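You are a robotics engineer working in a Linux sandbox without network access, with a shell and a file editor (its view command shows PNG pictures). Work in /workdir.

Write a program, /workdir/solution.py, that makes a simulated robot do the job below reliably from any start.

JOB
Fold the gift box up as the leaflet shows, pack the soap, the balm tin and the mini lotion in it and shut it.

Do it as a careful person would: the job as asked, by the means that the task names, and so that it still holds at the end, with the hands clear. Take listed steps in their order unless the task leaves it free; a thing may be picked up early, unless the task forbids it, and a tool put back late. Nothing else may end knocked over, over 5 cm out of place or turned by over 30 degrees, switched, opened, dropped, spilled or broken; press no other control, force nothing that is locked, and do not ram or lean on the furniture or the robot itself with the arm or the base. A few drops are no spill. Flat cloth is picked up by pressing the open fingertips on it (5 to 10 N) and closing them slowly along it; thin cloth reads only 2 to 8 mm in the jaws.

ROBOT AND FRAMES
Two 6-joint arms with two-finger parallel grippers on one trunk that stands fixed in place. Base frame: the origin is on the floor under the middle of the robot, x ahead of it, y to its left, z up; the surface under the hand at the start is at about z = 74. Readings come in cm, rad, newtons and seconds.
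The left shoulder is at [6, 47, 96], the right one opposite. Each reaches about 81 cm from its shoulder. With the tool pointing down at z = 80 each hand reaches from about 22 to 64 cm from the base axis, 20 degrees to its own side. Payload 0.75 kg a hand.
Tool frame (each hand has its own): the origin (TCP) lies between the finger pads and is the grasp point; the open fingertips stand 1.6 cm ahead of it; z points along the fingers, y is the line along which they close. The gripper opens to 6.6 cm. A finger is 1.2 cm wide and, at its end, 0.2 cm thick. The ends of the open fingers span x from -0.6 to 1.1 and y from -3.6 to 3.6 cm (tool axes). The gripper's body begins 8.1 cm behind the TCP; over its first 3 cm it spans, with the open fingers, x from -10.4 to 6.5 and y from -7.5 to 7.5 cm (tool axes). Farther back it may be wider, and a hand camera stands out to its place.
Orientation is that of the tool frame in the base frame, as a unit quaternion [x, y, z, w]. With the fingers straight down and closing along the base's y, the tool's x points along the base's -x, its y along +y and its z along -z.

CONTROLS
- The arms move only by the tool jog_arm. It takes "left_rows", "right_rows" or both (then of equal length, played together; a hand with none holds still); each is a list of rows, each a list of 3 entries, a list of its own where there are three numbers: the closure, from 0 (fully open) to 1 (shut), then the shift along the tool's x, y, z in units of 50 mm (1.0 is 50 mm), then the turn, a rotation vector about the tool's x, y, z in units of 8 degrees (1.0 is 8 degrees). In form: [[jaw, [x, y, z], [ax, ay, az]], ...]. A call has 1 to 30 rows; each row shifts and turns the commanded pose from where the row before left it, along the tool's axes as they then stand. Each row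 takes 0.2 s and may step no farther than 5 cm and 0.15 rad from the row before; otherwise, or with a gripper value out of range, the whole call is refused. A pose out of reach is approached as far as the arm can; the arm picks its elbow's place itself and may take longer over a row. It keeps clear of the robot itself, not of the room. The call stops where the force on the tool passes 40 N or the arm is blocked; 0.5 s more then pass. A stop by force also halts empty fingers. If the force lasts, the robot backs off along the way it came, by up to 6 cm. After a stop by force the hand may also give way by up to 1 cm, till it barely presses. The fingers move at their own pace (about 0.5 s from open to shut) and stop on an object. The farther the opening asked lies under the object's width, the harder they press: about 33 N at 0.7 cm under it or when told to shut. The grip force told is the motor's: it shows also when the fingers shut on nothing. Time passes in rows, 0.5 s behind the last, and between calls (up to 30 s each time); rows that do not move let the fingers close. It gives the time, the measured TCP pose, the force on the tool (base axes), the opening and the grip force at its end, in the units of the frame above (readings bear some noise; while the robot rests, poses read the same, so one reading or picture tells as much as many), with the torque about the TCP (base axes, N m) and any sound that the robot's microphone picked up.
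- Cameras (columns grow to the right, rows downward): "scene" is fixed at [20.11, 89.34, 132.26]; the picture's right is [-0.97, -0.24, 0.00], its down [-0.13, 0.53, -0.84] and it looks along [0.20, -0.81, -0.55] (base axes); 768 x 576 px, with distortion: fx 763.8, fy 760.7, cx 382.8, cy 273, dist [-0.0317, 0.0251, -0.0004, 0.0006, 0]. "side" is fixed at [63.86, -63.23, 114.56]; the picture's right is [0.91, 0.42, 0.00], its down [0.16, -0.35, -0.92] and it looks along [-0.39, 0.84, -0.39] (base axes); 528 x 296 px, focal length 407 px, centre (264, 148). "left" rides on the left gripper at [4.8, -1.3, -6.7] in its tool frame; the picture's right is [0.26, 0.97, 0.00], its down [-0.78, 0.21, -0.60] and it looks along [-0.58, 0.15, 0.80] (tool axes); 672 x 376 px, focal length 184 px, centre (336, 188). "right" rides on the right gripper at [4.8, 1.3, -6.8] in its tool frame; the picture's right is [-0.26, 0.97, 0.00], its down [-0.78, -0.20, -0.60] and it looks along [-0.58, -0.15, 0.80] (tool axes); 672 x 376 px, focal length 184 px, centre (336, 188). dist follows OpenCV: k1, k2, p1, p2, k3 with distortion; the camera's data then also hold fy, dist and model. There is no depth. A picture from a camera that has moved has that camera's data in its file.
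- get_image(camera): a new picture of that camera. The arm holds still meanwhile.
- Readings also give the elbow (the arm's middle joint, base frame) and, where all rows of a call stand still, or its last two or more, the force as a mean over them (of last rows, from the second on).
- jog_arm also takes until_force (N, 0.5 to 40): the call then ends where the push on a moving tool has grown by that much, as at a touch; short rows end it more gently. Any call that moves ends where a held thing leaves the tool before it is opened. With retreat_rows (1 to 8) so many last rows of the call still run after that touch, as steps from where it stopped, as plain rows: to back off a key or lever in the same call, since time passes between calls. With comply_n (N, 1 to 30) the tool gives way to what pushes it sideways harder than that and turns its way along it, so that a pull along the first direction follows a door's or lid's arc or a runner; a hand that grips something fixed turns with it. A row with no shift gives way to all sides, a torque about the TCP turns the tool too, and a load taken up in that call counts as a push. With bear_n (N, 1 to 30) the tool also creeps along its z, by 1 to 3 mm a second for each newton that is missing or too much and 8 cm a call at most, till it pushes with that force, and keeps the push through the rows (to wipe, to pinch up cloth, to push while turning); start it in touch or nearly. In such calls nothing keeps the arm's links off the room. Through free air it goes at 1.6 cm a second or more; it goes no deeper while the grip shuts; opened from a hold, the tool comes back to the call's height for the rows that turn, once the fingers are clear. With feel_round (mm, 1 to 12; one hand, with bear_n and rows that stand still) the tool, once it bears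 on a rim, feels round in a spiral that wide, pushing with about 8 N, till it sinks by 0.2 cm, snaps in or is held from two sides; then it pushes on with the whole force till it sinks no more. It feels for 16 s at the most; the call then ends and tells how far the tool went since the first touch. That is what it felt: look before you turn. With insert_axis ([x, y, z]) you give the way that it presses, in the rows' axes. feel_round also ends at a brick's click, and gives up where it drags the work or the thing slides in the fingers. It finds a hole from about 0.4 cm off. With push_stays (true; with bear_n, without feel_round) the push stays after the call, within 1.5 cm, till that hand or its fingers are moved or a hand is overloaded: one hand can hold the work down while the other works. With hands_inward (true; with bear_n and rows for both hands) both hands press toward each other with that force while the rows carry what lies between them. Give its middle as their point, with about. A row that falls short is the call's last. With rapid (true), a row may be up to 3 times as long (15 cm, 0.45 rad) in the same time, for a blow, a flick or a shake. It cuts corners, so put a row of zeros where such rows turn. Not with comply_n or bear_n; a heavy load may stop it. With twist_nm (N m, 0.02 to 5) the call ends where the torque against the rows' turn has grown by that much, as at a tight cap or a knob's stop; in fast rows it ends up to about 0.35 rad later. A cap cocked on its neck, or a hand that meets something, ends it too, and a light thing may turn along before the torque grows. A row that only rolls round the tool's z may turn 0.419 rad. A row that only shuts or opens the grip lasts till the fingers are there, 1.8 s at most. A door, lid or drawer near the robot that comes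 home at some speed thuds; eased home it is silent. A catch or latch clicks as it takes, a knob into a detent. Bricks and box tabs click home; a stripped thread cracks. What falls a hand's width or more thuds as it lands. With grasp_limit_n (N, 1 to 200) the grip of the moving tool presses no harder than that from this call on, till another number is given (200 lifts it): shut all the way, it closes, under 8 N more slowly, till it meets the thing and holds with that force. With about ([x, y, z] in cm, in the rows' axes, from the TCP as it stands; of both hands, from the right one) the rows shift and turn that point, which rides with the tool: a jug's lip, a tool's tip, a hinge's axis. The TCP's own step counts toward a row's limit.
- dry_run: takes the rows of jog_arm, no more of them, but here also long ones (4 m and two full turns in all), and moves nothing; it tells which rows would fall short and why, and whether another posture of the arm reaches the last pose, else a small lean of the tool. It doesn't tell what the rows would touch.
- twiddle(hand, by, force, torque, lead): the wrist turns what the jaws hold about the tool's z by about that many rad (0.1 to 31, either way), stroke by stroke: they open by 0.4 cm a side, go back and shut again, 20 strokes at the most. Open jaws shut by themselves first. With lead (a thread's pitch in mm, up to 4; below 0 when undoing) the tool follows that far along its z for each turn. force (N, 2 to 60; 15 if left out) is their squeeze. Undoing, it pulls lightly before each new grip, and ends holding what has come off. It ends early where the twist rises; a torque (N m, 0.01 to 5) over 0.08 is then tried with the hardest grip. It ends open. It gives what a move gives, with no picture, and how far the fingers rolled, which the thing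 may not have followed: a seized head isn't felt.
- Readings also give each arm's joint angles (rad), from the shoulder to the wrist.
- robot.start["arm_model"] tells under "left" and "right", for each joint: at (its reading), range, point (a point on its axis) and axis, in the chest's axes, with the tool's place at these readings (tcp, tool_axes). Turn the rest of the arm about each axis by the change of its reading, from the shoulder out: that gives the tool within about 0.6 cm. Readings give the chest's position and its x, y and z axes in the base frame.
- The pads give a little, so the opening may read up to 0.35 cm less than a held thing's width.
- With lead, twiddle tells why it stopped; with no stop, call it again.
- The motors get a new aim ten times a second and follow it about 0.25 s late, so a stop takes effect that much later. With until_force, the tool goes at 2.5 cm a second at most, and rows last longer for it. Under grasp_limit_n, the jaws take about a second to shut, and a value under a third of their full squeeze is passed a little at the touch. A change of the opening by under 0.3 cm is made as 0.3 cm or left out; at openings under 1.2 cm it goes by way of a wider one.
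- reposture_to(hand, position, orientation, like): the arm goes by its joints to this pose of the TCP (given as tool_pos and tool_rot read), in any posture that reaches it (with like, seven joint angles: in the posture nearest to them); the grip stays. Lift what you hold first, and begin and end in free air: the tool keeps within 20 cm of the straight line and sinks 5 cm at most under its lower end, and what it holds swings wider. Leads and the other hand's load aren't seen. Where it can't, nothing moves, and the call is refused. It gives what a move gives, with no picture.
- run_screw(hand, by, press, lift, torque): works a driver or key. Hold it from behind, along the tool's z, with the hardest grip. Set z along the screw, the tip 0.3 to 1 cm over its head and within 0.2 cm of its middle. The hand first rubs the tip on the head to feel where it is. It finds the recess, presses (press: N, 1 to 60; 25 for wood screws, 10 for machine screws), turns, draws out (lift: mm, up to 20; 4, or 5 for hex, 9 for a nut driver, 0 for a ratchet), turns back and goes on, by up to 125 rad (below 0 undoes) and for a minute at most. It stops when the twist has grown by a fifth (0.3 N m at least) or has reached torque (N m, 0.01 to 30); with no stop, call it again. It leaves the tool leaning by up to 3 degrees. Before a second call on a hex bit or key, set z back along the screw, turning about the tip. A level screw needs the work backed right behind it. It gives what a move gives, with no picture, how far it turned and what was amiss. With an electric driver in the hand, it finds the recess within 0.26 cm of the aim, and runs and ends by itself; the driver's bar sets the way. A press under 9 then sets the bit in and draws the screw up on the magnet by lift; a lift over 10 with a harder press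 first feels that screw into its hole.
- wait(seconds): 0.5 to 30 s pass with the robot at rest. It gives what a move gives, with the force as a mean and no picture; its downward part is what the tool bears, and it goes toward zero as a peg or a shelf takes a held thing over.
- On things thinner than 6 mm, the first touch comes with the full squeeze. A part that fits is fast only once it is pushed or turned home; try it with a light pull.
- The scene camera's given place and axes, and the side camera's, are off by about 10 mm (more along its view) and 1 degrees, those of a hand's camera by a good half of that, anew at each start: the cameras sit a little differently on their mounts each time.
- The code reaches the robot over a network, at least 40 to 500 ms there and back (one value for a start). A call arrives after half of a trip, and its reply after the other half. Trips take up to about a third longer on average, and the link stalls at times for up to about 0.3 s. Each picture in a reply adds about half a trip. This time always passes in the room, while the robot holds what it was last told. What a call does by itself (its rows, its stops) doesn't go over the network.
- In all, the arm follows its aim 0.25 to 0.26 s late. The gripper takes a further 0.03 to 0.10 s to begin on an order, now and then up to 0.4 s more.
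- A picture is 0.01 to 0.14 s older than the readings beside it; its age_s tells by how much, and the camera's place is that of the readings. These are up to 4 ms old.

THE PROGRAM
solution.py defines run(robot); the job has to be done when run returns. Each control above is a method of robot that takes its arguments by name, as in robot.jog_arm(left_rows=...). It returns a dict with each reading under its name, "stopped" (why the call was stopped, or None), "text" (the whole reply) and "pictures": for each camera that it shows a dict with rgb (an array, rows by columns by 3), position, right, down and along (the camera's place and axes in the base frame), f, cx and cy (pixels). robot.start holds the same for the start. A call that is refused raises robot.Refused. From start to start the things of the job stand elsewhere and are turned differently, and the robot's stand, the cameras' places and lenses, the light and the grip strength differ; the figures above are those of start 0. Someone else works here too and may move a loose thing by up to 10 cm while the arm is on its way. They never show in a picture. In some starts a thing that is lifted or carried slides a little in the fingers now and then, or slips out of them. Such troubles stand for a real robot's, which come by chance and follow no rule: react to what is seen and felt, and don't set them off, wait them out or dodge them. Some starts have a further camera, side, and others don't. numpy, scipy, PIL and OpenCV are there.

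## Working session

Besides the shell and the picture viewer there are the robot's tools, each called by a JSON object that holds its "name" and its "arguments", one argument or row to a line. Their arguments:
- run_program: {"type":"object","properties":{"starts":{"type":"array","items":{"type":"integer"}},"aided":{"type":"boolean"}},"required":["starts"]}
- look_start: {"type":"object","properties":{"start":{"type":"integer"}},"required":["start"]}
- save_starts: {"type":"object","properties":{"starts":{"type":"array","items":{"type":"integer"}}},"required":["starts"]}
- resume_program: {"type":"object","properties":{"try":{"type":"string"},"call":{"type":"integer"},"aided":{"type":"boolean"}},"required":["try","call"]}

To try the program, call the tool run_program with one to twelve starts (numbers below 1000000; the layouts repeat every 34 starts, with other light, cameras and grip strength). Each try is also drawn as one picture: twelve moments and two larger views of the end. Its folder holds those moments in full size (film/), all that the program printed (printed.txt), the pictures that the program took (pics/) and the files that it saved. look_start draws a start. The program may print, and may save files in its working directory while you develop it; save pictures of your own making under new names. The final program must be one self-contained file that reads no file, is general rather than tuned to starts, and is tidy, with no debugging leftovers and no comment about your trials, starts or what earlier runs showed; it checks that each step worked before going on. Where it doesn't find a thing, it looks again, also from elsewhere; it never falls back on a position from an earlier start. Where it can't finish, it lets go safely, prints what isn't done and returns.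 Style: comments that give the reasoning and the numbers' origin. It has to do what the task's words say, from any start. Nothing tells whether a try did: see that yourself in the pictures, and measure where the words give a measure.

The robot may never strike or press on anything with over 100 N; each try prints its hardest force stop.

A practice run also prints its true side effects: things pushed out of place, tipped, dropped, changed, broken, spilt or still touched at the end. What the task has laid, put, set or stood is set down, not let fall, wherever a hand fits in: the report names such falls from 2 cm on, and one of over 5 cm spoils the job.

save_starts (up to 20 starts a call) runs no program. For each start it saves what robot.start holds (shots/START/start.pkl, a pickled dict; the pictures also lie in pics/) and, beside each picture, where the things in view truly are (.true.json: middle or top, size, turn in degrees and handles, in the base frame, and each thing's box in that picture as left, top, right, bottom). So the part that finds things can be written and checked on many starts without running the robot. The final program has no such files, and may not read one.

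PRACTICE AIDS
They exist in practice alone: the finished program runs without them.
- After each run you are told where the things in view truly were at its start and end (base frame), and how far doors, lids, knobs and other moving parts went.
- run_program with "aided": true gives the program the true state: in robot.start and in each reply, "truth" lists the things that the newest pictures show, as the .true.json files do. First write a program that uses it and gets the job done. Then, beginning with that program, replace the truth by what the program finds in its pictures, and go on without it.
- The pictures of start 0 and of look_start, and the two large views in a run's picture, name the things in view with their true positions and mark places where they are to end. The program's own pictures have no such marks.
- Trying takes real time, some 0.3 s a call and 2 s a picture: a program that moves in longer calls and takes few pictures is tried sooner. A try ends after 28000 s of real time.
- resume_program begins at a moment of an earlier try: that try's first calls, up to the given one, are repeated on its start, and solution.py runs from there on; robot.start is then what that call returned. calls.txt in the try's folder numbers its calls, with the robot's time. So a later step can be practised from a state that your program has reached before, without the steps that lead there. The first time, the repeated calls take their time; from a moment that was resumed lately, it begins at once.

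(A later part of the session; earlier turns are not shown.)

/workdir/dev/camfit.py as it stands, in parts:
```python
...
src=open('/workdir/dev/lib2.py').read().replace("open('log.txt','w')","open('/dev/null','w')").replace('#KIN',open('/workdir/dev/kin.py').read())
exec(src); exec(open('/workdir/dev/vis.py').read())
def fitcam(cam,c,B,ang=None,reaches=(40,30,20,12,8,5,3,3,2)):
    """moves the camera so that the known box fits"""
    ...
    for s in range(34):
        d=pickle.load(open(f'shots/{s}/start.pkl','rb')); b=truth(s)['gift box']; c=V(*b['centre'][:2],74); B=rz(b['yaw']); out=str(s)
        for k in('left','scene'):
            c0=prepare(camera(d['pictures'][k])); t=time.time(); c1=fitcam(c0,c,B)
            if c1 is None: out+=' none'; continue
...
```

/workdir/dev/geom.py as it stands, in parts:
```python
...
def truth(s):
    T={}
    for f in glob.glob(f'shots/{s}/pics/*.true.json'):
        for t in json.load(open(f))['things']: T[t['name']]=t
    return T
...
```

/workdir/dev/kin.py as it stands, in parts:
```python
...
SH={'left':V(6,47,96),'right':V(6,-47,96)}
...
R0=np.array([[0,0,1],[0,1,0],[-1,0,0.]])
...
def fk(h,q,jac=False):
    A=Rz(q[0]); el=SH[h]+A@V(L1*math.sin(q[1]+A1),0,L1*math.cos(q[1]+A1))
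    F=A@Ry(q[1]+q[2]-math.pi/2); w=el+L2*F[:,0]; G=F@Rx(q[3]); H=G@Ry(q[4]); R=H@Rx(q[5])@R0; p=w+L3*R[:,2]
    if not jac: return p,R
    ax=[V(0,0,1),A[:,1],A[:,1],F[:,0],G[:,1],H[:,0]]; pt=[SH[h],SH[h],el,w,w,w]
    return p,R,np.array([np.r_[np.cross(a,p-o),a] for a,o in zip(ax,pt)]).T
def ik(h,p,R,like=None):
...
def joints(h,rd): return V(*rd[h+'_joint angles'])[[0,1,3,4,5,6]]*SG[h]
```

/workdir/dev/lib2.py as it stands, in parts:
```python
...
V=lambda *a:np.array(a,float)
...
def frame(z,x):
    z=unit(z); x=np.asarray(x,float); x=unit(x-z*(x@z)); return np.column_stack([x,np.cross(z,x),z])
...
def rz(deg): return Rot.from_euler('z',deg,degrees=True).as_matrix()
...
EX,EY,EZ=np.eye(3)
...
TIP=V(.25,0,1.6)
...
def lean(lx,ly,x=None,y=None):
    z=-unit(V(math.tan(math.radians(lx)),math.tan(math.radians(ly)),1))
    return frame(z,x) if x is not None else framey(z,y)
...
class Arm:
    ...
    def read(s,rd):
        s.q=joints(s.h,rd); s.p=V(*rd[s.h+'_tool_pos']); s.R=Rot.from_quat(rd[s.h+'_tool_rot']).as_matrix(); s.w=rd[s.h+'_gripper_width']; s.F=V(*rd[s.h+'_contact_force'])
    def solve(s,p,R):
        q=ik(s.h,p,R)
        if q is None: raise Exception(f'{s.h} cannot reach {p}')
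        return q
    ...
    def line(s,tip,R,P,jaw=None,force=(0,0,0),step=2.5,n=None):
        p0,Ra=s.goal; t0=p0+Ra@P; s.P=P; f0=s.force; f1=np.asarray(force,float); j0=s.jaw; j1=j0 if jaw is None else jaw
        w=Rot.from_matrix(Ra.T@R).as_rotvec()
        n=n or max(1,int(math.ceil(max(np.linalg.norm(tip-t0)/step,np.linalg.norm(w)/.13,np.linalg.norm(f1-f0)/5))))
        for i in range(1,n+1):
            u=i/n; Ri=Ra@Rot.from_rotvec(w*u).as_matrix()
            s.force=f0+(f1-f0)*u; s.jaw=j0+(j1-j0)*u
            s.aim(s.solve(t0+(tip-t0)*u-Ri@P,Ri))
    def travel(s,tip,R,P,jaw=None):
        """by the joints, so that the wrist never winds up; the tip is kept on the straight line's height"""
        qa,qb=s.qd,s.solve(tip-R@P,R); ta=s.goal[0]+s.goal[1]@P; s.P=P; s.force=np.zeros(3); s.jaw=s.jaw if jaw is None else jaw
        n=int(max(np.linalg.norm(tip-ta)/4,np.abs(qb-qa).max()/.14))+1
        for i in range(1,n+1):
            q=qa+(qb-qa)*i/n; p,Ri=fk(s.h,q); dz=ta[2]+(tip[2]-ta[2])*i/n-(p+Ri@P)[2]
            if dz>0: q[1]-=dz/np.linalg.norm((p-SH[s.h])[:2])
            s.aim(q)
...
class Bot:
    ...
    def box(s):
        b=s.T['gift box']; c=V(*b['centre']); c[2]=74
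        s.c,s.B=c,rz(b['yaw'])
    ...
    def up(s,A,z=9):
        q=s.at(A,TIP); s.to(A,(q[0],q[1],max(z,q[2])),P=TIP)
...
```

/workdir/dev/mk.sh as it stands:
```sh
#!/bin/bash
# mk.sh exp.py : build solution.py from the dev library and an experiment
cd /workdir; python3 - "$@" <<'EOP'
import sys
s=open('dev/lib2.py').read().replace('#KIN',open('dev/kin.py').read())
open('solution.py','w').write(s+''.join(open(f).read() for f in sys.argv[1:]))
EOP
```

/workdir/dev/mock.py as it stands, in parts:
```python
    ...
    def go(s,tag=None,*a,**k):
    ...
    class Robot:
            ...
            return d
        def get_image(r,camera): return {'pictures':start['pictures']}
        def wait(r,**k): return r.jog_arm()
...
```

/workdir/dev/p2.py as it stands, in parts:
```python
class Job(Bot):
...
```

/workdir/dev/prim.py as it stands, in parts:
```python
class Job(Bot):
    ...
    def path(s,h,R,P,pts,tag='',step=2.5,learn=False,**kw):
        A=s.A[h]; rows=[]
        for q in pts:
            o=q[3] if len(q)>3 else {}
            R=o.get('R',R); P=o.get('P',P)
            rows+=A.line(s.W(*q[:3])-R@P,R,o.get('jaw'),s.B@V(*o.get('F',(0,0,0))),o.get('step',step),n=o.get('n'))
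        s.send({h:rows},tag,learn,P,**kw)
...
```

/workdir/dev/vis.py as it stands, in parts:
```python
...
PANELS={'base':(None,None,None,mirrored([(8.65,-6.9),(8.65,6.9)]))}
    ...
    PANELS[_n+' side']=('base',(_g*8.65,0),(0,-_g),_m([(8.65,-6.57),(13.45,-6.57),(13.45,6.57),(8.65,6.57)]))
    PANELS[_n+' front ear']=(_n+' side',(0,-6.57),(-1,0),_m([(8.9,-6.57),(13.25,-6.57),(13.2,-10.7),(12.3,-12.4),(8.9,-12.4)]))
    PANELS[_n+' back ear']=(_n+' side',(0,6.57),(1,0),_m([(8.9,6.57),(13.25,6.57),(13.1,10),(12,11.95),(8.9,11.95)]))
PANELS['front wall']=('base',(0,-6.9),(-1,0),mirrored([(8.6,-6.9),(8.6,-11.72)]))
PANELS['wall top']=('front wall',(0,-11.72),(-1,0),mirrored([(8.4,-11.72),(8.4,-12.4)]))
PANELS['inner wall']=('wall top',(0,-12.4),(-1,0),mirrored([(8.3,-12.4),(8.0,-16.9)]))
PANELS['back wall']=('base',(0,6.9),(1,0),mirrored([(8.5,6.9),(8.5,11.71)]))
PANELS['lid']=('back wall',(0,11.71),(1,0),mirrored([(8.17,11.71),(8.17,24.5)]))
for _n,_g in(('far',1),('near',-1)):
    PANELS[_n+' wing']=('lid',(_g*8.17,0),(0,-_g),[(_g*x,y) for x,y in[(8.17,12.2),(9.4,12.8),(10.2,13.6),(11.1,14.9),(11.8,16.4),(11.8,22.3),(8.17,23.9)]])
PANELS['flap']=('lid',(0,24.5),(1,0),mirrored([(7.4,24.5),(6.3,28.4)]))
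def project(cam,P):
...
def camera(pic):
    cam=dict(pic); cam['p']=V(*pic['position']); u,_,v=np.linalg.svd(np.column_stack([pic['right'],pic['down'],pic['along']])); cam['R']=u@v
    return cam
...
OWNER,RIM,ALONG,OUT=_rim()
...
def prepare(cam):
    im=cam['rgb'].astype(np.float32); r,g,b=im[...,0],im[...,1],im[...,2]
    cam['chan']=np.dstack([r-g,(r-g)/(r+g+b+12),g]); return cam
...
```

View /workdir/pics/v.png

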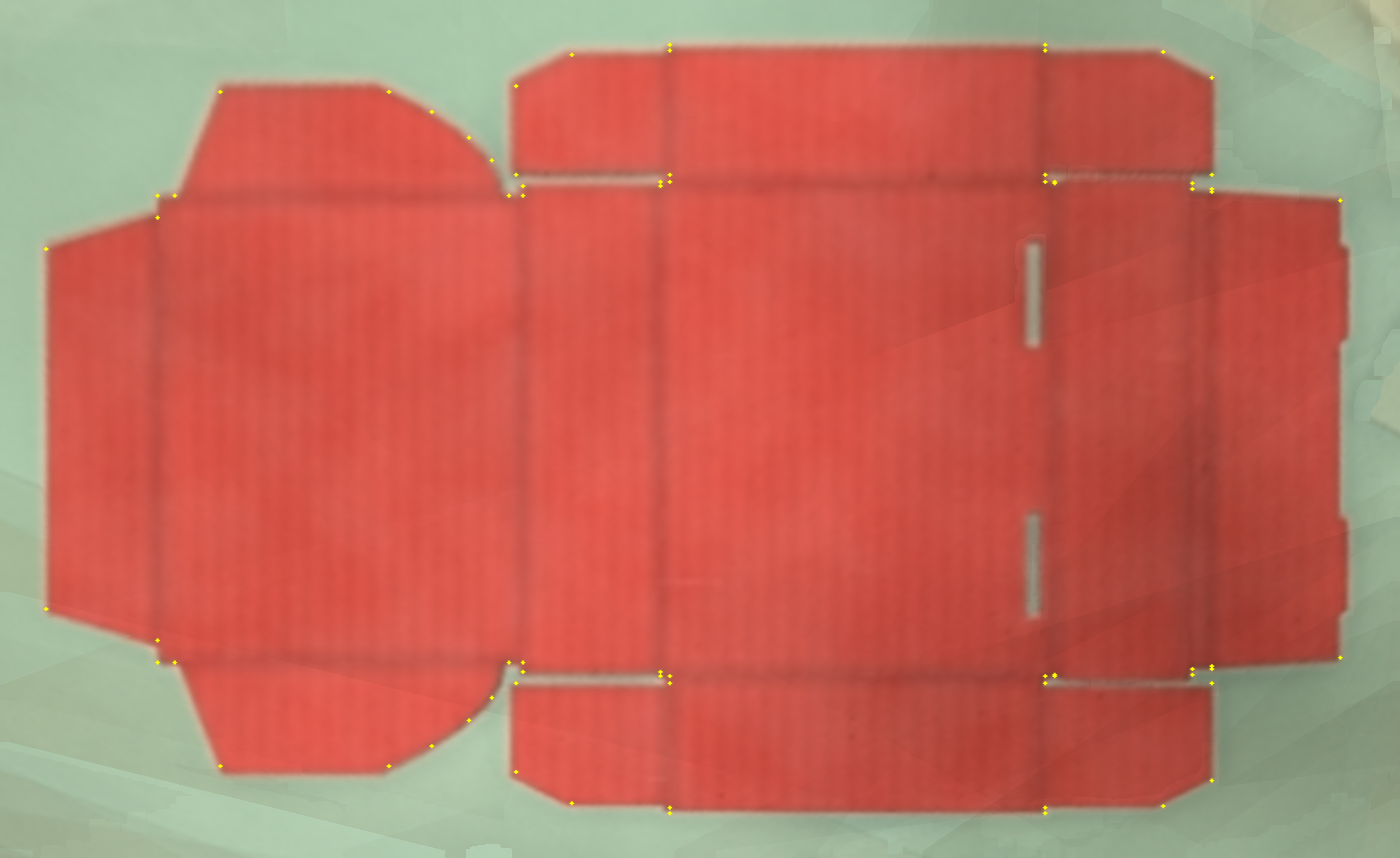

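```bash
cd /workdir; python3 - <<'EOF'
s=open('dev/vis.py').read()
s=s.replace("[(8.9,-6.57),(13.25,-6.57),(13.2,-10.7),(12.3,-12.4),(8.9,-12.4)]","[(8.95,-6.57),(13.2,-6.57),(13.2,-10.7),(12.25,-12.45),(8.95,-12.45)]")
s=s.replace("[(8.9,6.57),(13.25,6.57),(13.1,10),(12,11.95),(8.9,11.95)]","[(8.95,6.57),(13.2,6.57),(13.2,10.2),(12.2,12.05),(8.95,12.05)]")
s=s.replace("[(8.17,12.2),(9.4,12.8),(10.2,13.6),(11.1,14.9),(11.8,16.4),(11.8,22.3),(8.17,23.9)]","[(8.17,12.36),(9.3,12.7),(10.2,13.55),(11.15,14.9),(12.03,16.7),(12.03,22.27),(8.17,23.65)]")
s=s.replace("[(7.4,24.5),(6.3,28.4)]","[(7.57,24.5),(6.37,28.36)]").replace("[(8.3,-12.4),(8.0,-16.9)]","[(8.35,-12.4),(8.05,-16.9)]")
open('dev/vis.py','w').write(s)
EOF
cat > /tmp/a.py <<'EOF'
import sys; sys.path.insert(0,'dev')
from camfit import *
import collections
R=collections.defaultdict(list)
for s in range(34):
    d=pickle.load(open(f'shots/{s}/start.pkl','rb')); b=truth(s)['gift box']; c=V(*b['centre'][:2],74); B=rz(b['yaw'])
    for k in('left','scene'):
        c1=fitcam(prepare(camera(d['pictures'][k])),c,B); g=((OUT[c1['i']]@B.T)*c1['G']).sum(1)
        for i,r,gg in zip(c1['i'],c1['res'],g):
            n=list(PANELS)[OWNER[i]].replace('near ','').replace('far ',''); o=OUT[i]; R[n,round(abs(o[0]),2),round(o[1],2),round(abs(RIM[i]@o),1)].append((r/gg,k=='left',RIM[i,0]>0))
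for k,v in sorted(R.items()):
    v=np.array(v); print(k,len(v),[round(float(np.median(v[(v[:,1]==a)&(v[:,2]==b),0])),2) if ((v[:,1]==a)&(v[:,2]==b)).any() else None for a in(1,0) for b in (1,0)])
EOF
python3 /tmp/a.py
cat > dev/e12.py <<'EOF'
def run(robot):
    b=Job(robot); b.box(); L,R=b.L,b.R; rng=np.random.default_rng(1); D=[]
    def snap(k,A=None):
        r=robot.get_image(camera=k); D.append(dict(k=k,pic=r['pictures'][k],truth=r.get('truth'),rd={a:v for a,v in b.last.items() if a.startswith(('left','right'))}))
    snap('scene')
    for A in(L,R):
        O=R if A is L else L
        O.travel(V(30,38 if O is L else -30,100),frame([0,0,-1],[-1,0,0]),TIP); b.go()
        n=0
        while n<18:
            q=V(rng.uniform(-10,10),rng.uniform(-12,20) if A is L else rng.uniform(-16,3),rng.uniform(5,12)); t=b.c+b.B@q
            lx,ly=rng.uniform(-20,30),(rng.uniform(-10,45) if A is L else rng.uniform(-45,10)); Rm=b.B@lean(lx,ly,x=rz(rng.choice([0,90,180,270]))@EX)
            j=ik(A.h,t-Rm@TIP,Rm)
            if j is None or not .35<j[4]<2.0 or abs(j[3])>2.2 or abs(j[5])>2.6 or np.linalg.norm(t-21.6*Rm[:,2]-SH[A.h])>59 or (t-15*Rm[:,2])[0]<29 and False: continue
            n+=1; b.up(A,13); A.travel(t+EZ*(13-q[2]),Rm,TIP,float(n%2)); A.line(t,Rm,TIP); b.go(learn=True); snap(A.h)
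        b.up(A,15); b.go()
    pickle.dump(D,open('cal.pkl','wb'))
EOF
dev/mk.sh dev/p2.py dev/e12.py; sed -i "s/def get_image(r,camera): return {'pictures':start\['pictures'\]}/def get_image(r,camera): return {'pictures':start['pictures']}/" dev/mock.py; python3 dev/mock.py 33 8 | head -20; rm -f cal.pkl
```

```text
('back ear', np.float64(0.0), np.float64(1.0), np.float64(12.0)) 663 [0.0, 0.04, -0.05, -0.03]
('back ear', np.float64(0.88), np.float64(0.48), np.float64(16.5)) 501 [-0.02, -0.0, -0.03, -0.03]
('back ear', np.float64(1.0), np.float64(0.0), np.float64(9.0)) 29 [-0.09, -0.05, -0.08, -0.1]
('back ear', np.float64(1.0), np.float64(-0.0), np.float64(13.2)) 996 [0.0, -0.01, -0.0, 0.0]
('back wall', np.float64(0.0), np.float64(1.0), np.float64(11.7)) 2 [None, None, None, -0.01]
('back wall', np.float64(1.0), np.float64(-0.0), np.float64(8.5)) 13 [None, 0.0, None, None]
('flap', np.float64(0.0), np.float64(1.0), np.float64(28.4)) 1534 [-0.03, -0.03, -0.01, -0.0]
('flap', np.float64(0.95), np.float64(0.3), np.float64(14.5)) 909 [0.07, 0.07, 0.1, 0.09]
('front ear', np.float64(0.0), np.float64(-1.0), np.float64(12.4)) 756 [0.04, -0.03, 0.01, -0.02]
('front ear', np.float64(0.88), np.float64(-0.48), np.float64(16.7)) 434 [-0.01, -0.03, -0.05, -0.05]
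('front ear', np.float64(1.0), np.float64(-0.0), np.float64(9.0)) 8 [-0.08, -0.11, -0.04, -0.09]
('front ear', np.float64(1.0), np.float64(0.0), np.float64(13.2)) 999 [0.03, 0.03, 0.0, 0.01]
('front wall', np.float64(0.0), np.float64(-1.0), np.float64(11.7)) 18 [0.02, None, 0.04, 0.0]
('inner wall', np.float64(0.0), np.float64(-1.0), np.float64(16.9)) 1952 [0.05, 0.03, 0.0, 0.0]
('inner wall', np.float64(1.0), np.float64(-0.07), np.float64(9.2)) 1061 [-0.01, 0.02, -0.03, -0.02]
('lid', np.float64(0.0), np.float64(1.0), np.float64(24.5)) 169 [-0.04, -0.09, -0.01, 0.01]
('lid', np.float64(1.0), np.float64(-0.0), np.float64(8.2)) 277 [0.04, 0.04, 0.04, 0.06]
('side', np.float64(0.0), np.float64(-1.0), np.float64(6.6)) 43 [-0.02, -0.08, -0.03, -0.06]
('side', np.float64(0.0), np.float64(1.0), np.float64(6.6)) 40 [-0.0, 0.09, -0.0, -0.0]
('side', np.float64(1.0), np.float64(-0.0), np.float64(13.4)) 3503 [-0.04, -0.04, -0.05, -0.05]
('wall top', np.float64(0.0), np.float64(-1.0), np.float64(12.4)) 1 [None, None, 0.09, None]
('wall top', np.float64(1.0), np.float64(0.0), np.float64(8.4)) 6 [-0.04, -0.02, -0.02, None]
('wing', np.float64(0.29), np.float64(-0.96), np.float64(9.5)) 40 [-0.03, -0.09, -0.05, -0.05]
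('wing', np.float64(0.34), np.float64(0.94), np.float64(25.0)) 1080 [0.03, 0.02, 0.04, 0.03]
('wing', np.float64(0.69), np.float64(-0.73), np.float64(2.8)) 200 [-0.01, -0.06, 0.01, 0.01]
('wing', np.float64(0.82), np.float64(-0.58), np.float64(0.5)) 374 [0.04, -0.02, 0.04, 0.03]
('wing', np.float64(0.9), np.float64(-0.44), np.float64(3.5)) 483 [0.05, 0.01, 0.06, 0.05]
('wing', np.float64(1.0), np.float64(-0.0), np.float64(12.0)) 1435 [0.07, 0.06, 0.09, 0.08]
33 44 None {'rext': 1.6}
33 45 None {'rext': 1.6}
8 26 None {'rext': 1.7}
8 27 None {'rext': 1.3}
8 28 None {'rext': 1.3}
8 29 None {'rext': 1.5}
8 30 None {'rext': 1.5}
8 31 None {'rext': 0.8}
8 32 None {'rext': 0.8}
8 33 None {'rext': 1.9}
8 34 None {'rext': 1.2}
8 35 None {'rext': 1.2}
8 36 None {'rext': 1.4}
8 37 None {'rext': 1.5}
8 38 None {'rext': 1.2}
8 39 None {'rext': 1.2}
8 40 None {'rext': 1.5}
8 41 None {'rext': 1.5}
8 43 None {'rext': 1.5}
8 44 None {'rext': 1.5}
```

```bash
cd /workdir; python3 - <<'EOF'
s=open('dev/vis.py').read()
s=s.replace("13.45","13.41").replace("12.03","12.1").replace("(11.15,14.9)","(11.17,14.88)").replace("[(7.57,24.5),(6.37,28.36)]","[(7.66,24.5),(6.46,28.34)]").replace("(8.17,11.71),(8.17,24.5)","(8.2,11.71),(8.2,24.5)").replace("8.95","8.88")
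open('dev/vis.py','w').write(s)
EOF
```

```text
(no output)
```

{"name": "run_program", "arguments": {
  "starts": [33,8,3],
  "aided": true
}}

```text
start 33: the program ran to its end; ended at 215 s after 86 calls; force stops 0; side effects: none; picture: runs/016_start33/film.png
truly, at the start (base frame, cm): gift box middle [36.6, 10.9, 74.1], turned -13.0 degrees; soap middle [41.5, -20.7, 75.9], turned 107.0 degrees; gift box inside top [36.7, 11.1, 74.3], turned -13.0 degrees; balm tin middle [50.0, -18.1, 75.8], turned 91.0 degrees; mini lotion middle [58.8, -17.5, 75.9], turned -174.0 degrees; gift box front wall middle [34.5, 1.8, 74.1], turned to -0.0 degrees (shut 90.0, open 0.0); gift box left side middle [25.9, 13.5, 74.1], turned to 0.0 degrees (shut 90.0, open 0.0); gift box wall top middle [33.8, -0.8, 74.1], turned to -0.0 degrees (shut 90.0, open 0.0); gift box back wall middle [38.8, 20.0, 74.1], turned to -0.0 degrees (shut 90.0, open 0.0); gift box left front ear middle [23.7, 4.2, 74.1], turned to -0.0 degrees (shut 90.0, open 0.0); gift box inner wall middle [33.2, -3.5, 74.1], turned to 0.0 degrees (shut 90.0, open 0.0); gift box left back ear middle [28.0, 22.5, 74.1], turned to 0.0 degrees (shut 90.0, open 0.0); gift box right side middle [47.4, 8.4, 74.1], turned to 0.0 degrees (shut 90.0, open 0.0); gift box right front ear middle [45.2, -0.9, 74.1], turned to -0.0 degrees (shut 90.0, open 0.0); gift box right back ear middle [49.5, 17.4, 74.1], turned to 0.0 degrees (shut 90.0, open 0.0); gift box lid middle [40.8, 28.5, 74.1], turned to -0.0 degrees (shut 90.0, open 0.0)
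truly, at the end (base frame, cm): gift box middle [36.6, 10.9, 74.1], turned -13.0 degrees; soap middle [41.5, -20.7, 75.9], turned 107.0 degrees; gift box inside top [36.7, 11.1, 74.3], turned -13.0 degrees; balm tin middle [50.0, -18.1, 75.8], turned 91.0 degrees; mini lotion middle [58.8, -17.5, 75.9], turned -174.0 degrees; gift box left side middle [25.9, 13.5, 74.1], turned to 0.0 degrees (shut 90.0, open 0.0); gift box left back ear middle [28.0, 22.5, 74.1], turned to 0.0 degrees (shut 90.0, open 0.0); gift box left front ear middle [23.7, 4.2, 74.1], turned to -0.0 degrees (shut 90.0, open 0.0); gift box back wall middle [38.8, 20.0, 74.1], turned to -0.0 degrees (shut 90.0, open 0.0); gift box front wall middle [34.5, 1.8, 74.1], turned to -0.0 degrees (shut 90.0, open 0.0); gift box left lid wing middle [31.2, 31.1, 74.1], turned to 0.0 degrees (shut 90.0, open 0.0); gift box wall top middle [33.8, -0.8, 74.1], turned to -0.0 degrees (shut 90.0, open 0.0); gift box inner wall middle [33.2, -3.5, 74.1], turned to 0.0 degrees (shut 90.0, open 0.0); gift box lid middle [40.8, 28.5, 74.1], turned to -0.0 degrees (shut 90.0, open 0.0); gift box right side middle [47.4, 8.4, 74.1], turned to 0.0 degrees (shut 90.0, open 0.0); gift box right back ear middle [49.5, 17.4, 74.1], turned to 0.0 degrees (shut 90.0, open 0.0)
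truly, parts that move: gift box front wall turns from 90 (shut) to 0 (open) degrees: -0 at the start, -0 to -0 on the way, -0 at the end; gift box left side turns from 90 (shut) to 0 (open) degrees: 0 at the start, 0 to 0 on the way, 0 at the end; gift box wall top turns from 90 (shut) to 0 (open) degrees: -0 at the start, -0 to -0 on the way, -0 at the end; gift box back wall turns from 90 (shut) to 0 (open) degrees: -0 at the start, -0 to -0 on the way, -0 at the end; gift box left front ear turns from 90 (shut) to 0 (open) degrees: -0 at the start, -0 to -0 on the way, -0 at the end; gift box inner wall turns from 90 (shut) to 0 (open) degrees: 0 at the start, 0 to 0 on the way, 0 at the end; gift box left back ear turns from 90 (shut) to 0 (open) degrees: 0 at the start, 0 to 0 on the way, 0 at the end; gift box right side turns from 90 (shut) to 0 (open) degrees: 0 at the start, 0 to 0 on the way, 0 at the end

start 8: the program ran to its end; ended at 204 s after 83 calls; force stops 0; side effects: none; picture: runs/016_start8/film.png
truly, at the start (base frame, cm): gift box middle [49.1, 22.2, 74.1], turned 26.0 degrees; soap middle [41.8, -11.8, 75.9], turned 90.0 degrees; gift box inside top [49.0, 22.4, 74.3], turned 26.0 degrees; balm tin middle [50.6, -11.8, 75.8], turned 74.0 degrees; mini lotion middle [59.2, -13.8, 75.9], turned 169.0 degrees; gift box left side middle [39.1, 17.5, 74.1], turned to 0.0 degrees (shut 90.0, open 0.0); gift box left back ear middle [35.1, 25.8, 74.1], turned to 0.0 degrees (shut 90.0, open 0.0); gift box left front ear middle [43.2, 8.9, 74.1], turned to -0.0 degrees (shut 90.0, open 0.0); parts board middle [50.5, -12.8, 74.4], turned 84.0 degrees; gift box left lid wing middle [32.1, 34.5, 74.1], turned to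 0.0 degrees (shut 90.0, open 0.0); gift box back wall middle [45.0, 30.6, 74.1], turned to -0.0 degrees (shut 90.0, open 0.0); gift box front wall middle [53.1, 13.8, 74.1], turned to -0.0 degrees (shut 90.0, open 0.0); gift box wall top middle [54.3, 11.3, 74.1], turned to -0.0 degrees (shut 90.0, open 0.0); gift box lid middle [41.3, 38.6, 74.1], turned to 0.0 degrees (shut 90.0, open 0.0); gift box inner wall middle [55.4, 8.9, 74.1], turned to 0.0 degrees (shut 90.0, open 0.0); gift box right side middle [59.1, 27.0, 74.1], turned to 0.0 degrees (shut 90.0, open 0.0)
truly, at the end (base frame, cm): gift box middle [49.1, 22.2, 74.1], turned 26.0 degrees; soap middle [41.8, -11.8, 75.9], turned 90.0 degrees; gift box inside top [49.0, 22.4, 74.3], turned 26.0 degrees; balm tin middle [50.6, -11.8, 75.8], turned 74.0 degrees; mini lotion middle [59.2, -13.8, 75.9], turned 169.0 degrees; gift box left front ear middle [43.2, 8.9, 74.1], turned to -0.0 degrees (shut 90.0, open 0.0); gift box left side middle [39.1, 17.5, 74.1], turned to 0.0 degrees (shut 90.0, open 0.0); gift box front wall middle [53.1, 13.8, 74.1], turned to -0.0 degrees (shut 90.0, open 0.0); gift box wall top middle [54.3, 11.3, 74.1], turned to -0.0 degrees (shut 90.0, open 0.0); gift box inner wall middle [55.4, 8.9, 74.1], turned to 0.0 degrees (shut 90.0, open 0.0); gift box left back ear middle [35.1, 25.8, 74.1], turned to 0.0 degrees (shut 90.0, open 0.0); gift box back wall middle [45.0, 30.6, 74.1], turned to -0.0 degrees (shut 90.0, open 0.0); gift box right front ear middle [63.1, 18.4, 74.1], turned to -0.0 degrees (shut 90.0, open 0.0); gift box left lid wing middle [32.1, 34.5, 74.1], turned to 0.0 degrees (shut 90.0, open 0.0); gift box right side middle [59.1, 27.0, 74.1], turned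 to 0.0 degrees (shut 90.0, open 0.0); parts board middle [50.5, -12.8, 74.4], turned 84.0 degrees
truly, parts that move: gift box left side turns from 90 (shut) to 0 (open) degrees: 0 at the start, 0 to 0 on the way, 0 at the end; gift box left back ear turns from 90 (shut) to 0 (open) degrees: 0 at the start, 0 to 0 on the way, 0 at the end; gift box left front ear turns from 90 (shut) to 0 (open) degrees: -0 at the start, -0 to -0 on the way, -0 at the end; gift box left lid wing turns from 90 (shut) to 0 (open) degrees: 0 at the start, 0 to 0 on the way, 0 at the end; gift box back wall turns from 90 (shut) to 0 (open) degrees: -0 at the start, -0 to -0 on the way, -0 at the end; gift box front wall turns from 90 (shut) to 0 (open) degrees: -0 at the start, -0 to -0 on the way, -0 at the end; gift box wall top turns from 90 (shut) to 0 (open) degrees: -0 at the start, -0 to -0 on the way, -0 at the end; gift box lid turns from 90 (shut) to 0 (open) degrees: 0 at the start, 0 to 0 on the way, 0 at the end

start 3: the program ran to its end; ended at 186 s after 81 calls; force stops 0; side effects: none; picture: runs/016_start3/film.png
truly, at the start (base frame, cm): gift box middle [48.3, 24.7, 74.1], turned -3.0 degrees; soap middle [43.9, -4.1, 75.9], turned 8.0 degrees; gift box inside top [48.3, 24.9, 74.3], turned -3.0 degrees; balm tin middle [45.3, -12.8, 75.8], turned -8.0 degrees; mini lotion middle [44.6, -21.7, 75.9], turned 87.0 degrees; parts board middle [44.3, -12.9, 74.4], turned 2.0 degrees; gift box left side middle [37.2, 25.2, 74.1], turned to 0.0 degrees (shut 90.0, open 0.0); gift box left back ear middle [37.7, 34.5, 74.1], turned to 0.0 degrees (shut 90.0, open 0.0); gift box left front ear middle [36.8, 15.7, 74.1], turned to -0.0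 degrees (shut 90.0, open 0.0); gift box inner wall middle [47.6, 10.0, 74.1], turned to 0.0 degrees (shut 90.0, open 0.0); gift box back wall middle [48.7, 34.0, 74.1], turned to -0.0 degrees (shut 90.0, open 0.0); gift box front wall middle [47.8, 15.4, 74.1], turned to -0.0 degrees (shut 90.0, open 0.0); gift box wall top middle [47.7, 12.7, 74.1], turned to -0.0 degrees (shut 90.0, open 0.0); gift box left lid wing middle [39.1, 43.6, 74.1], turned to 0.0 degrees (shut 90.0, open 0.0); gift box right side middle [59.3, 24.2, 74.1], turned to 0.0 degrees (shut 90.0, open 0.0); gift box lid middle [49.1, 42.8, 74.1], turned to -0.0 degrees (shut 90.0, open 0.0)
truly, at the end (base frame, cm): gift box middle [48.3, 24.7, 74.1], turned -3.0 degrees; soap middle [43.9, -4.1, 75.9], turned 8.0 degrees; gift box inside top [48.3, 24.9, 74.3], turned -3.0 degrees; balm tin middle [45.3, -12.8, 75.8], turned -8.0 degrees; mini lotion middle [44.6, -21.7, 75.9], turned 87.0 degrees; gift box inner wall middle [47.6, 10.0, 74.1], turned to 0.0 degrees (shut 90.0, open 0.0); gift box wall top middle [47.7, 12.7, 74.1], turned to -0.0 degrees (shut 90.0, open 0.0); gift box front wall middle [47.8, 15.4, 74.1], turned to -0.0 degrees (shut 90.0, open 0.0); gift box left front ear middle [36.8, 15.7, 74.1], turned to -0.0 degrees (shut 90.0, open 0.0); gift box left side middle [37.2, 25.2, 74.1], turned to 0.0 degrees (shut 90.0, open 0.0); gift box right front ear middle [58.9, 14.7, 74.1], turned to -0.0 degrees (shut 90.0, open 0.0); gift box right side middle [59.3, 24.2, 74.1], turned to 0.0 degrees (shut 90.0, open 0.0); gift box back wall middle [48.7, 34.0, 74.1], turned to -0.0 degrees (shut 90.0, open 0.0); parts board middle [44.3, -12.9, 74.4], turned 2.0 degrees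; gift box left back ear middle [37.7, 34.5, 74.1], turned to 0.0 degrees (shut 90.0, open 0.0); gift box left lid wing middle [39.1, 43.6, 74.1], turned to 0.0 degrees (shut 90.0, open 0.0)
truly, parts that move: gift box left side turns from 90 (shut) to 0 (open) degrees: 0 at the start, 0 to 0 on the way, 0 at the end; gift box left back ear turns from 90 (shut) to 0 (open) degrees: 0 at the start, 0 to 0 on the way, 0 at the end; gift box left front ear turns from 90 (shut) to 0 (open) degrees: -0 at the start, -0 to -0 on the way, -0 at the end; gift box inner wall turns from 90 (shut) to 0 (open) degrees: 0 at the start, 0 to 0 on the way, 0 at the end; gift box back wall turns from 90 (shut) to 0 (open) degrees: -0 at the start, -0 to -0 on the way, -0 at the end; gift box front wall turns from 90 (shut) to 0 (open) degrees: -0 at the start, -0 to -0 on the way, -0 at the end; gift box wall top turns from 90 (shut) to 0 (open) degrees: -0 at the start, -0 to -0 on the way, -0 at the end; gift box left lid wing turns from 90 (shut) to 0 (open) degrees: 0 at the start, 0 to 0 on the way, 0 at the end
```

```bash
cd /workdir; cat > dev/cal1.py <<'EOF'
import sys; sys.path.insert(0,'dev')
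from camfit import *
out={}
for s in (33,8,3):
    D=pickle.load(open(f'runs/016_start{s}/cal.pkl','rb')); b=truth(s)['gift box']; c=V(*b['centre'][:2],74); B=rz(b['yaw'])
    for d in D:
        h=d['k']
        if h=='scene': continue
        c0=prepare(camera(d['pic'])); c1=fitcam(c0,c,B,reaches=(50,40,30,20,12,8,5,3,3,2))
        if c1 is None or c1['n']<40: continue
        rd=d['rd']; q=joints(h,rd); p=V(*rd[h+'_tool_pos']); R=Rot.from_quat(rd[h+'_tool_rot']).as_matrix(); dR=c1['R']@c0['R'].T
        out.setdefault((s,h),[]).append(dict(q=q,p=p,R=R,p0=c0['p'],R0=c0['R'],p1=c1['p'],R1=c1['R'],H=c1['H'],n=c1['n'],res=np.median(np.abs(c1['res']))))
        if s==33: print(h,c1['n'],f"{np.median(np.abs(c1['res'])):.2f}",np.degrees(q).round(),c1['p']+dR@(p-c0['p'])-p,np.degrees(Rot.from_matrix(dR).as_rotvec()).round(1),np.sqrt(np.diag(np.linalg.inv(c1['H']))).max().round(2))
pickle.dump(out,open('/tmp/cal.pkl','wb'))
o=out[33,'left'][0]; print((o['p0']-o['p'])@o['R'],o['R'].T@o['R0']);o=out[8,'left'][5]; print((o['p0']-o['p'])@o['R'],o['R'].T@o['R0'])
EOF
python3 dev/cal1.py
```

```text
left 84 0.11 [-22.  39.  84. -10.  83. -96.] [ 0.14 -0.29  0.61] [-0.9  0.5  4. ] 0.09
left 85 0.07 [-36.  27. 103. -46.  29. 109.] [0.39 1.15 0.61] [-1.6  1.1  4.8] 0.23
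left 107 0.11 [ -46.   25.   96.  -13.   47. -114.] [0.02 0.2  0.69] [-1.3  1.7  4.1] 0.14
left 100 0.14 [-50.  44.  68. -15.  79. 148.] [ 0.43 -0.18  0.38] [-0.7  1.4  3.6] 0.24
left 106 0.12 [-15.  24.  97. -20.  75. -87.] [ 0.15 -0.03  0.76] [-1.3  0.7  3.9] 0.11
left 194 0.11 [-15.   4. 138. -47.  32. 130.] [0.21 0.76 0.52] [-1.8  0.1  4.8] 0.04
left 93 0.08 [-33.  19. 108. -21.  32. -92.] [0.06 0.37 0.65] [-1.7  2.   4.3] 0.37
left 186 0.16 [-42.  14. 111. -10.  61.  66.] [0.16 0.11 0.58] [-1.1  0.2  4.4] 0.07
left 118 0.11 [-39.  53.  47.  -6.  96. -25.] [-0.08  0.15  0.58] [-0.8  0.3  3.4] 0.07
left 145 0.13 [ -30.   42.   75.   -7.   82. -105.] [-0.08 -0.27  0.66] [-1.   0.4  3.8] 0.06
left 208 0.21 [-24.  19. 109. -19.  74.   1.] [0.18 0.03 0.68] [-0.4  0.2  4.1] 0.05
left 179 0.16 [-39.  21. 106. -15.  71.  69.] [0.31 0.02 0.54] [-0.7  0.1  4.3] 0.06
left 110 0.11 [-37.  28.  99. -34.  31.  97.] [0.28 1.15 0.66] [-2.   0.9  4.6] 0.17
left 139 0.11 [-27.  41.  66.  -6.  84. -12.] [-0.18  0.23  0.61] [-1.3  0.2  3.7] 0.1
left 66 0.19 [ -32.   29.  102.   -7.   70. -106.] [ 0.24 -0.46  0.63] [-0.6  1.2  4.7] 0.25
left 144 0.14 [-52.  21. 104.  -4.  39. -37.] [-0.11  0.37  0.46] [-1.   1.2  4.5] 0.05
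left 107 0.18 [ -38.   42.   78.  -14.   86. -112.] [ 0.05 -0.37  0.54] [-0.3  0.5  3.7] 0.06
left 111 0.11 [ -49.   38.   87.  -38.   59. -109.] [0.54 0.18 0.79] [-0.5  1.5  4.2] 0.1
right 138 0.08 [  60.   41.   68.    7.   59. -110.] [-0.48  0.61  0.65] [-0.  -2.3  2.5] 0.07
right 196 0.16 [  52.   56.   47.   15.   56. -122.] [-0.71  0.41  0.65] [-0.7 -2.5  2.1] 0.05
right 134 0.11 [ 66.  36.  84.  -2.  47. -99.] [-0.66  0.82  0.86] [ 0.2 -2.   3.1] 0.08
right 159 0.07 [ 51.  43.  79.  32.  33. -48.] [-0.63  0.28  0.53] [ 0.4 -2.8  2.6] 0.08
right 106 0.08 [70. 50. 48. -4. 78. -8.] [-0.49  0.71  0.79] [ 1.4 -2.8  2.4] 0.12
right 113 0.10 [  67.   43.   78.   11.   28. -108.] [-1.02  0.52  0.83] [ 0.3 -2.2  3. ] 0.09
right 86 0.05 [ 63.  49.  59.   4.  55. -16.] [-0.54  0.35  0.84] [ 1.3 -2.5  2.5] 0.16
right 204 0.09 [72. 47. 52. -6. 76. -4.] [-0.48  0.73  0.85] [ 1.5 -2.6  2.3] 0.06
right 96 0.10 [ 49.  31.  91.  12.  41. 144.] [-0.39  0.54  0.65] [-1.1 -2.9  2.7] 0.1
right 135 0.19 [67. 40. 71. -1. 67. 80.] [-0.37  0.79  0.71] [ 0.6 -3.7  2.4] 0.07
right 133 0.12 [  61.   34.   77.    8.   69. -109.] [-0.11  0.61  0.47] [ 0.3 -1.8  2.3] 0.24
right 75 0.09 [48. 38. 81. 22. 57. 47.] [-0.09  0.32  0.27] [-0.3 -3.9  2.3] 0.37
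right 141 0.19 [64. 50. 66. 24. 30. 58.] [-0.92 -0.03  0.92] [ 0.5 -3.3  1.8] 0.09
right 226 0.10 [69. 38. 84. -5. 28. 87.] [-1.09  0.6   0.83] [ 0.9 -3.6  2.7] 0.03
right 168 0.10 [ 61.  47.  62. -15.  47. -95.] [-0.94  0.93  0.94] [-0.2 -2.   2.9] 0.04
right 218 0.09 [ 42.  59.  45.  25.  90. -37.] [0.07 0.35 0.09] [-0.1 -2.7  1.5] 0.04
right 46 0.05 [ 56.  42.  78.  36.  54. 144.] [ 0.05 -0.35  0.33] [ 1.2 -1.6  1.2] 128.48
right 173 0.09 [ 72.  44.  72. -19.  26.   5.] [-1.4   0.52  1.01] [ 1.5 -2.4  3.6] 0.08
[ 4.81 -1.23 -6.78] [[ 0.26 -0.77 -0.58]
 [ 0.97  0.21  0.15]
 [-0.   -0.6   0.8 ]]
[ 4.69 -1.32 -6.79] [[ 0.26 -0.78 -0.58]
 [ 0.97  0.21  0.15]
 [ 0.   -0.6   0.8 ]]
```

```bash
cd /workdir; cat > dev/cal2.py <<'EOF'
import sys; sys.path.insert(0,'dev')
from camfit import *
out=pickle.load(open('/tmp/cal.pkl','rb'))
def design(h,o,mode):
    p,R,J=fk(h,o['q'],True); r=o['p0']-p; Jc=J.copy(); Jc[:3]+=np.cross(J[3:].T,r).T
    A=[Jc,np.block([[R,np.zeros((3,3))],[np.zeros((3,3)),R]])]; sg=[.05]*6+[.6]*3+[.015]*3
    g=J[2]/30-0; com=J[2]+np.cross(J[3:].T,-R[:,2]*10)[:,2]
    if 'g' in mode: A.append((Jc*com/30)[:,1:5]); sg+=[.03]*4
    if 'b' in mode: A.append(np.block([[np.eye(3),-np.cross(np.eye(3),o['p0']-SH[h]).T*-1],[np.zeros((3,3)),np.eye(3)]])); sg+=[.3]*3+[.01]*3
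    if 'z' in mode: A.append(np.eye(6)[:,:3]); sg+=[.1,.1,.5]
    if 's' in mode: A.append(Jc*o['q']); sg+=[.01]*6
    if 'k' in mode: A.append((Jc*np.sign(com))[:,3:5]); sg+=[.01]*2
    return np.hstack(A),np.array(sg)
for mode in ('','z','g','gz','gb','gzs','gzk'):
  print('mode',mode)
  for (s,h),O in out.items():
    O=[o for o in O if o['n']>60 and o['res']<.3]; As=[];ys=[];Ws=[]
    for o in O:
        A,sg=design(h,o,mode); As.append(A); ys.append(np.r_[o['p1']-o['p0'],Rot.from_matrix(o['R1']@o['R0'].T).as_rotvec()]); Ws.append(np.linalg.inv(np.linalg.inv(o['H'])+np.diag(V(.05,.05,.05,.002,.002,.002)**2)))
    x=np.linalg.solve(sum(A.T@W@A for A,W in zip(As,Ws))+np.diag(1/sg**2),sum(A.T@W@y for A,W,y in zip(As,Ws,ys)))
    r=np.array([y-A@x for A,y in zip(As,ys)]); chi=np.mean([e@W@e for e,W in zip(r,Ws)])
    print(s,h[0],len(O),f'chi{chi:.1f} rms',np.sqrt((r[:,:3]**2).mean()).round(2),np.degrees(np.sqrt((r[:,3:]**2).mean())).round(2),*(('dq',np.degrees(x[:6]).round(1),'m',x[6:9],np.degrees(x[9:12]).round(1),x[12:]*1) if mode in('','gz') else ()))
EOF
python3 dev/cal2.py
```

```text
mode 
33 l 18 chi9.1 rms 0.12 0.26 dq [ 0.9 -0.4  0.8 -2.1 -0.9 -1.9] m [ 0.23 -0.   -0.54] [-0.4 -0.1 -0.3] []
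33 r 17 chi6.0 rms 0.11 0.15 dq [ 1.5  0.  -0.  -2.6 -1.5 -0.2] m [ 0.07 -0.07 -0.64] [-0.4 -0.8  0.1] []
8 l 18 chi17.5 rms 0.16 0.31 dq [-1.5  1.  -1.6  4.9  1.9  3.1] m [-0.08 -0.26  0.4 ] [0.2 0.4 0.7] []
8 r 18 chi5.6 rms 0.06 0.17 dq [-1.5  1.7 -3.   3.8  2.7 -2.7] m [ 0.19  0.44 -0.43] [-0.2  0.6 -0.3] []
3 l 17 chi19.0 rms 0.17 0.29 dq [ 2.  -0.5  0.9 -5.3 -1.6 -1.2] m [-0.85  0.2  -0.03] [ 0.2  0.  -0.3] []
3 r 18 chi7.2 rms 0.09 0.14 dq [-0.2 -0.  -0.3 -0.9  1.3  2.8] m [ 0.31  0.15 -0.35] [-0.5 -0.8  0.2] []
mode z
33 l 18 chi7.1 rms 0.11 0.24
33 r 17 chi4.3 rms 0.1 0.14
8 l 18 chi5.7 rms 0.12 0.27
8 r 18 chi3.9 rms 0.05 0.14
3 l 17 chi9.9 rms 0.15 0.27
3 r 18 chi3.9 rms 0.07 0.1
mode g
33 l 18 chi7.2 rms 0.11 0.25
33 r 17 chi5.8 rms 0.1 0.15
8 l 18 chi15.2 rms 0.16 0.31
8 r 18 chi4.9 rms 0.06 0.15
3 l 17 chi17.9 rms 0.18 0.3
3 r 18 chi6.6 rms 0.08 0.14
mode gz
33 l 18 chi6.1 rms 0.11 0.24 dq [ 1.  -1.   0.2 -2.  -0.6 -1.9] m [ 0.23  0.01 -0.66] [-0.4 -0.1 -0.2] [-0.01 -0.01 -0.01  0.01 -0.19 -0.03 -0.29]
33 r 17 chi4.1 rms 0.09 0.14 dq [ 1.4  0.9 -1.2 -2.6 -1.2 -0.3] m [ 0.05 -0.09 -0.68] [-0.4 -0.7  0. ] [ 0.01 -0.01  0.    0.   -0.23 -0.07 -0.05]
8 l 18 chi5.1 rms 0.12 0.27 dq [-1.1  1.2 -1.4  5.   1.3  3.8] m [-0.12 -0.29  0.39] [0.2 0.4 0.5] [ 0.01 -0.02 -0.01  0.01  0.23 -0.51  0.17]
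8 r 18 chi3.3 rms 0.05 0.12 dq [-1.3  0.2 -0.9  3.9  2.6 -2.7] m [ 0.2   0.45 -0.39] [-0.2  0.6 -0.3] [-0.01  0.01 -0.    0.05  0.31 -0.08 -0.22]
3 l 17 chi8.8 rms 0.15 0.26 dq [ 1.6 -1.4  1.4 -5.4 -1.  -1.8] m [-0.82  0.21 -0.3 ] [ 0.2 -0.  -0.2] [-0.01  0.02  0.    0.01 -0.09  0.42 -0.74]
3 r 18 chi3.8 rms 0.07 0.1 dq [-0.3  0.3  1.1 -0.6  0.7  2.5] m [ 0.33  0.15 -0.43] [-0.5 -0.8  0.2] [ 0.    0.01 -0.01 -0.01  0.02  0.18  0.47]
mode gb
33 l 18 chi3.3 rms 0.1 0.21
33 r 17 chi3.7 rms 0.09 0.14
8 l 18 chi4.1 rms 0.12 0.26
8 r 18 chi1.8 rms 0.05 0.09
3 l 17 chi6.9 rms 0.14 0.27
3 r 18 chi3.1 rms 0.06 0.1
mode gzs
33 l 18 chi5.3 rms 0.1 0.24
33 r 17 chi3.7 rms 0.08 0.14
8 l 18 chi4.3 rms 0.12 0.27
8 r 18 chi3.2 rms 0.05 0.12
3 l 17 chi8.1 rms 0.14 0.26
3 r 18 chi3.7 rms 0.07 0.1
mode gzk
33 l 18 chi6.1 rms 0.11 0.24
33 r 17 chi4.1 rms 0.09 0.14
8 l 18 chi4.9 rms 0.12 0.27
8 r 18 chi3.3 rms 0.05 0.12
3 l 17 chi8.8 rms 0.15 0.26
3 r 18 chi3.8 rms 0.07 0.1
```

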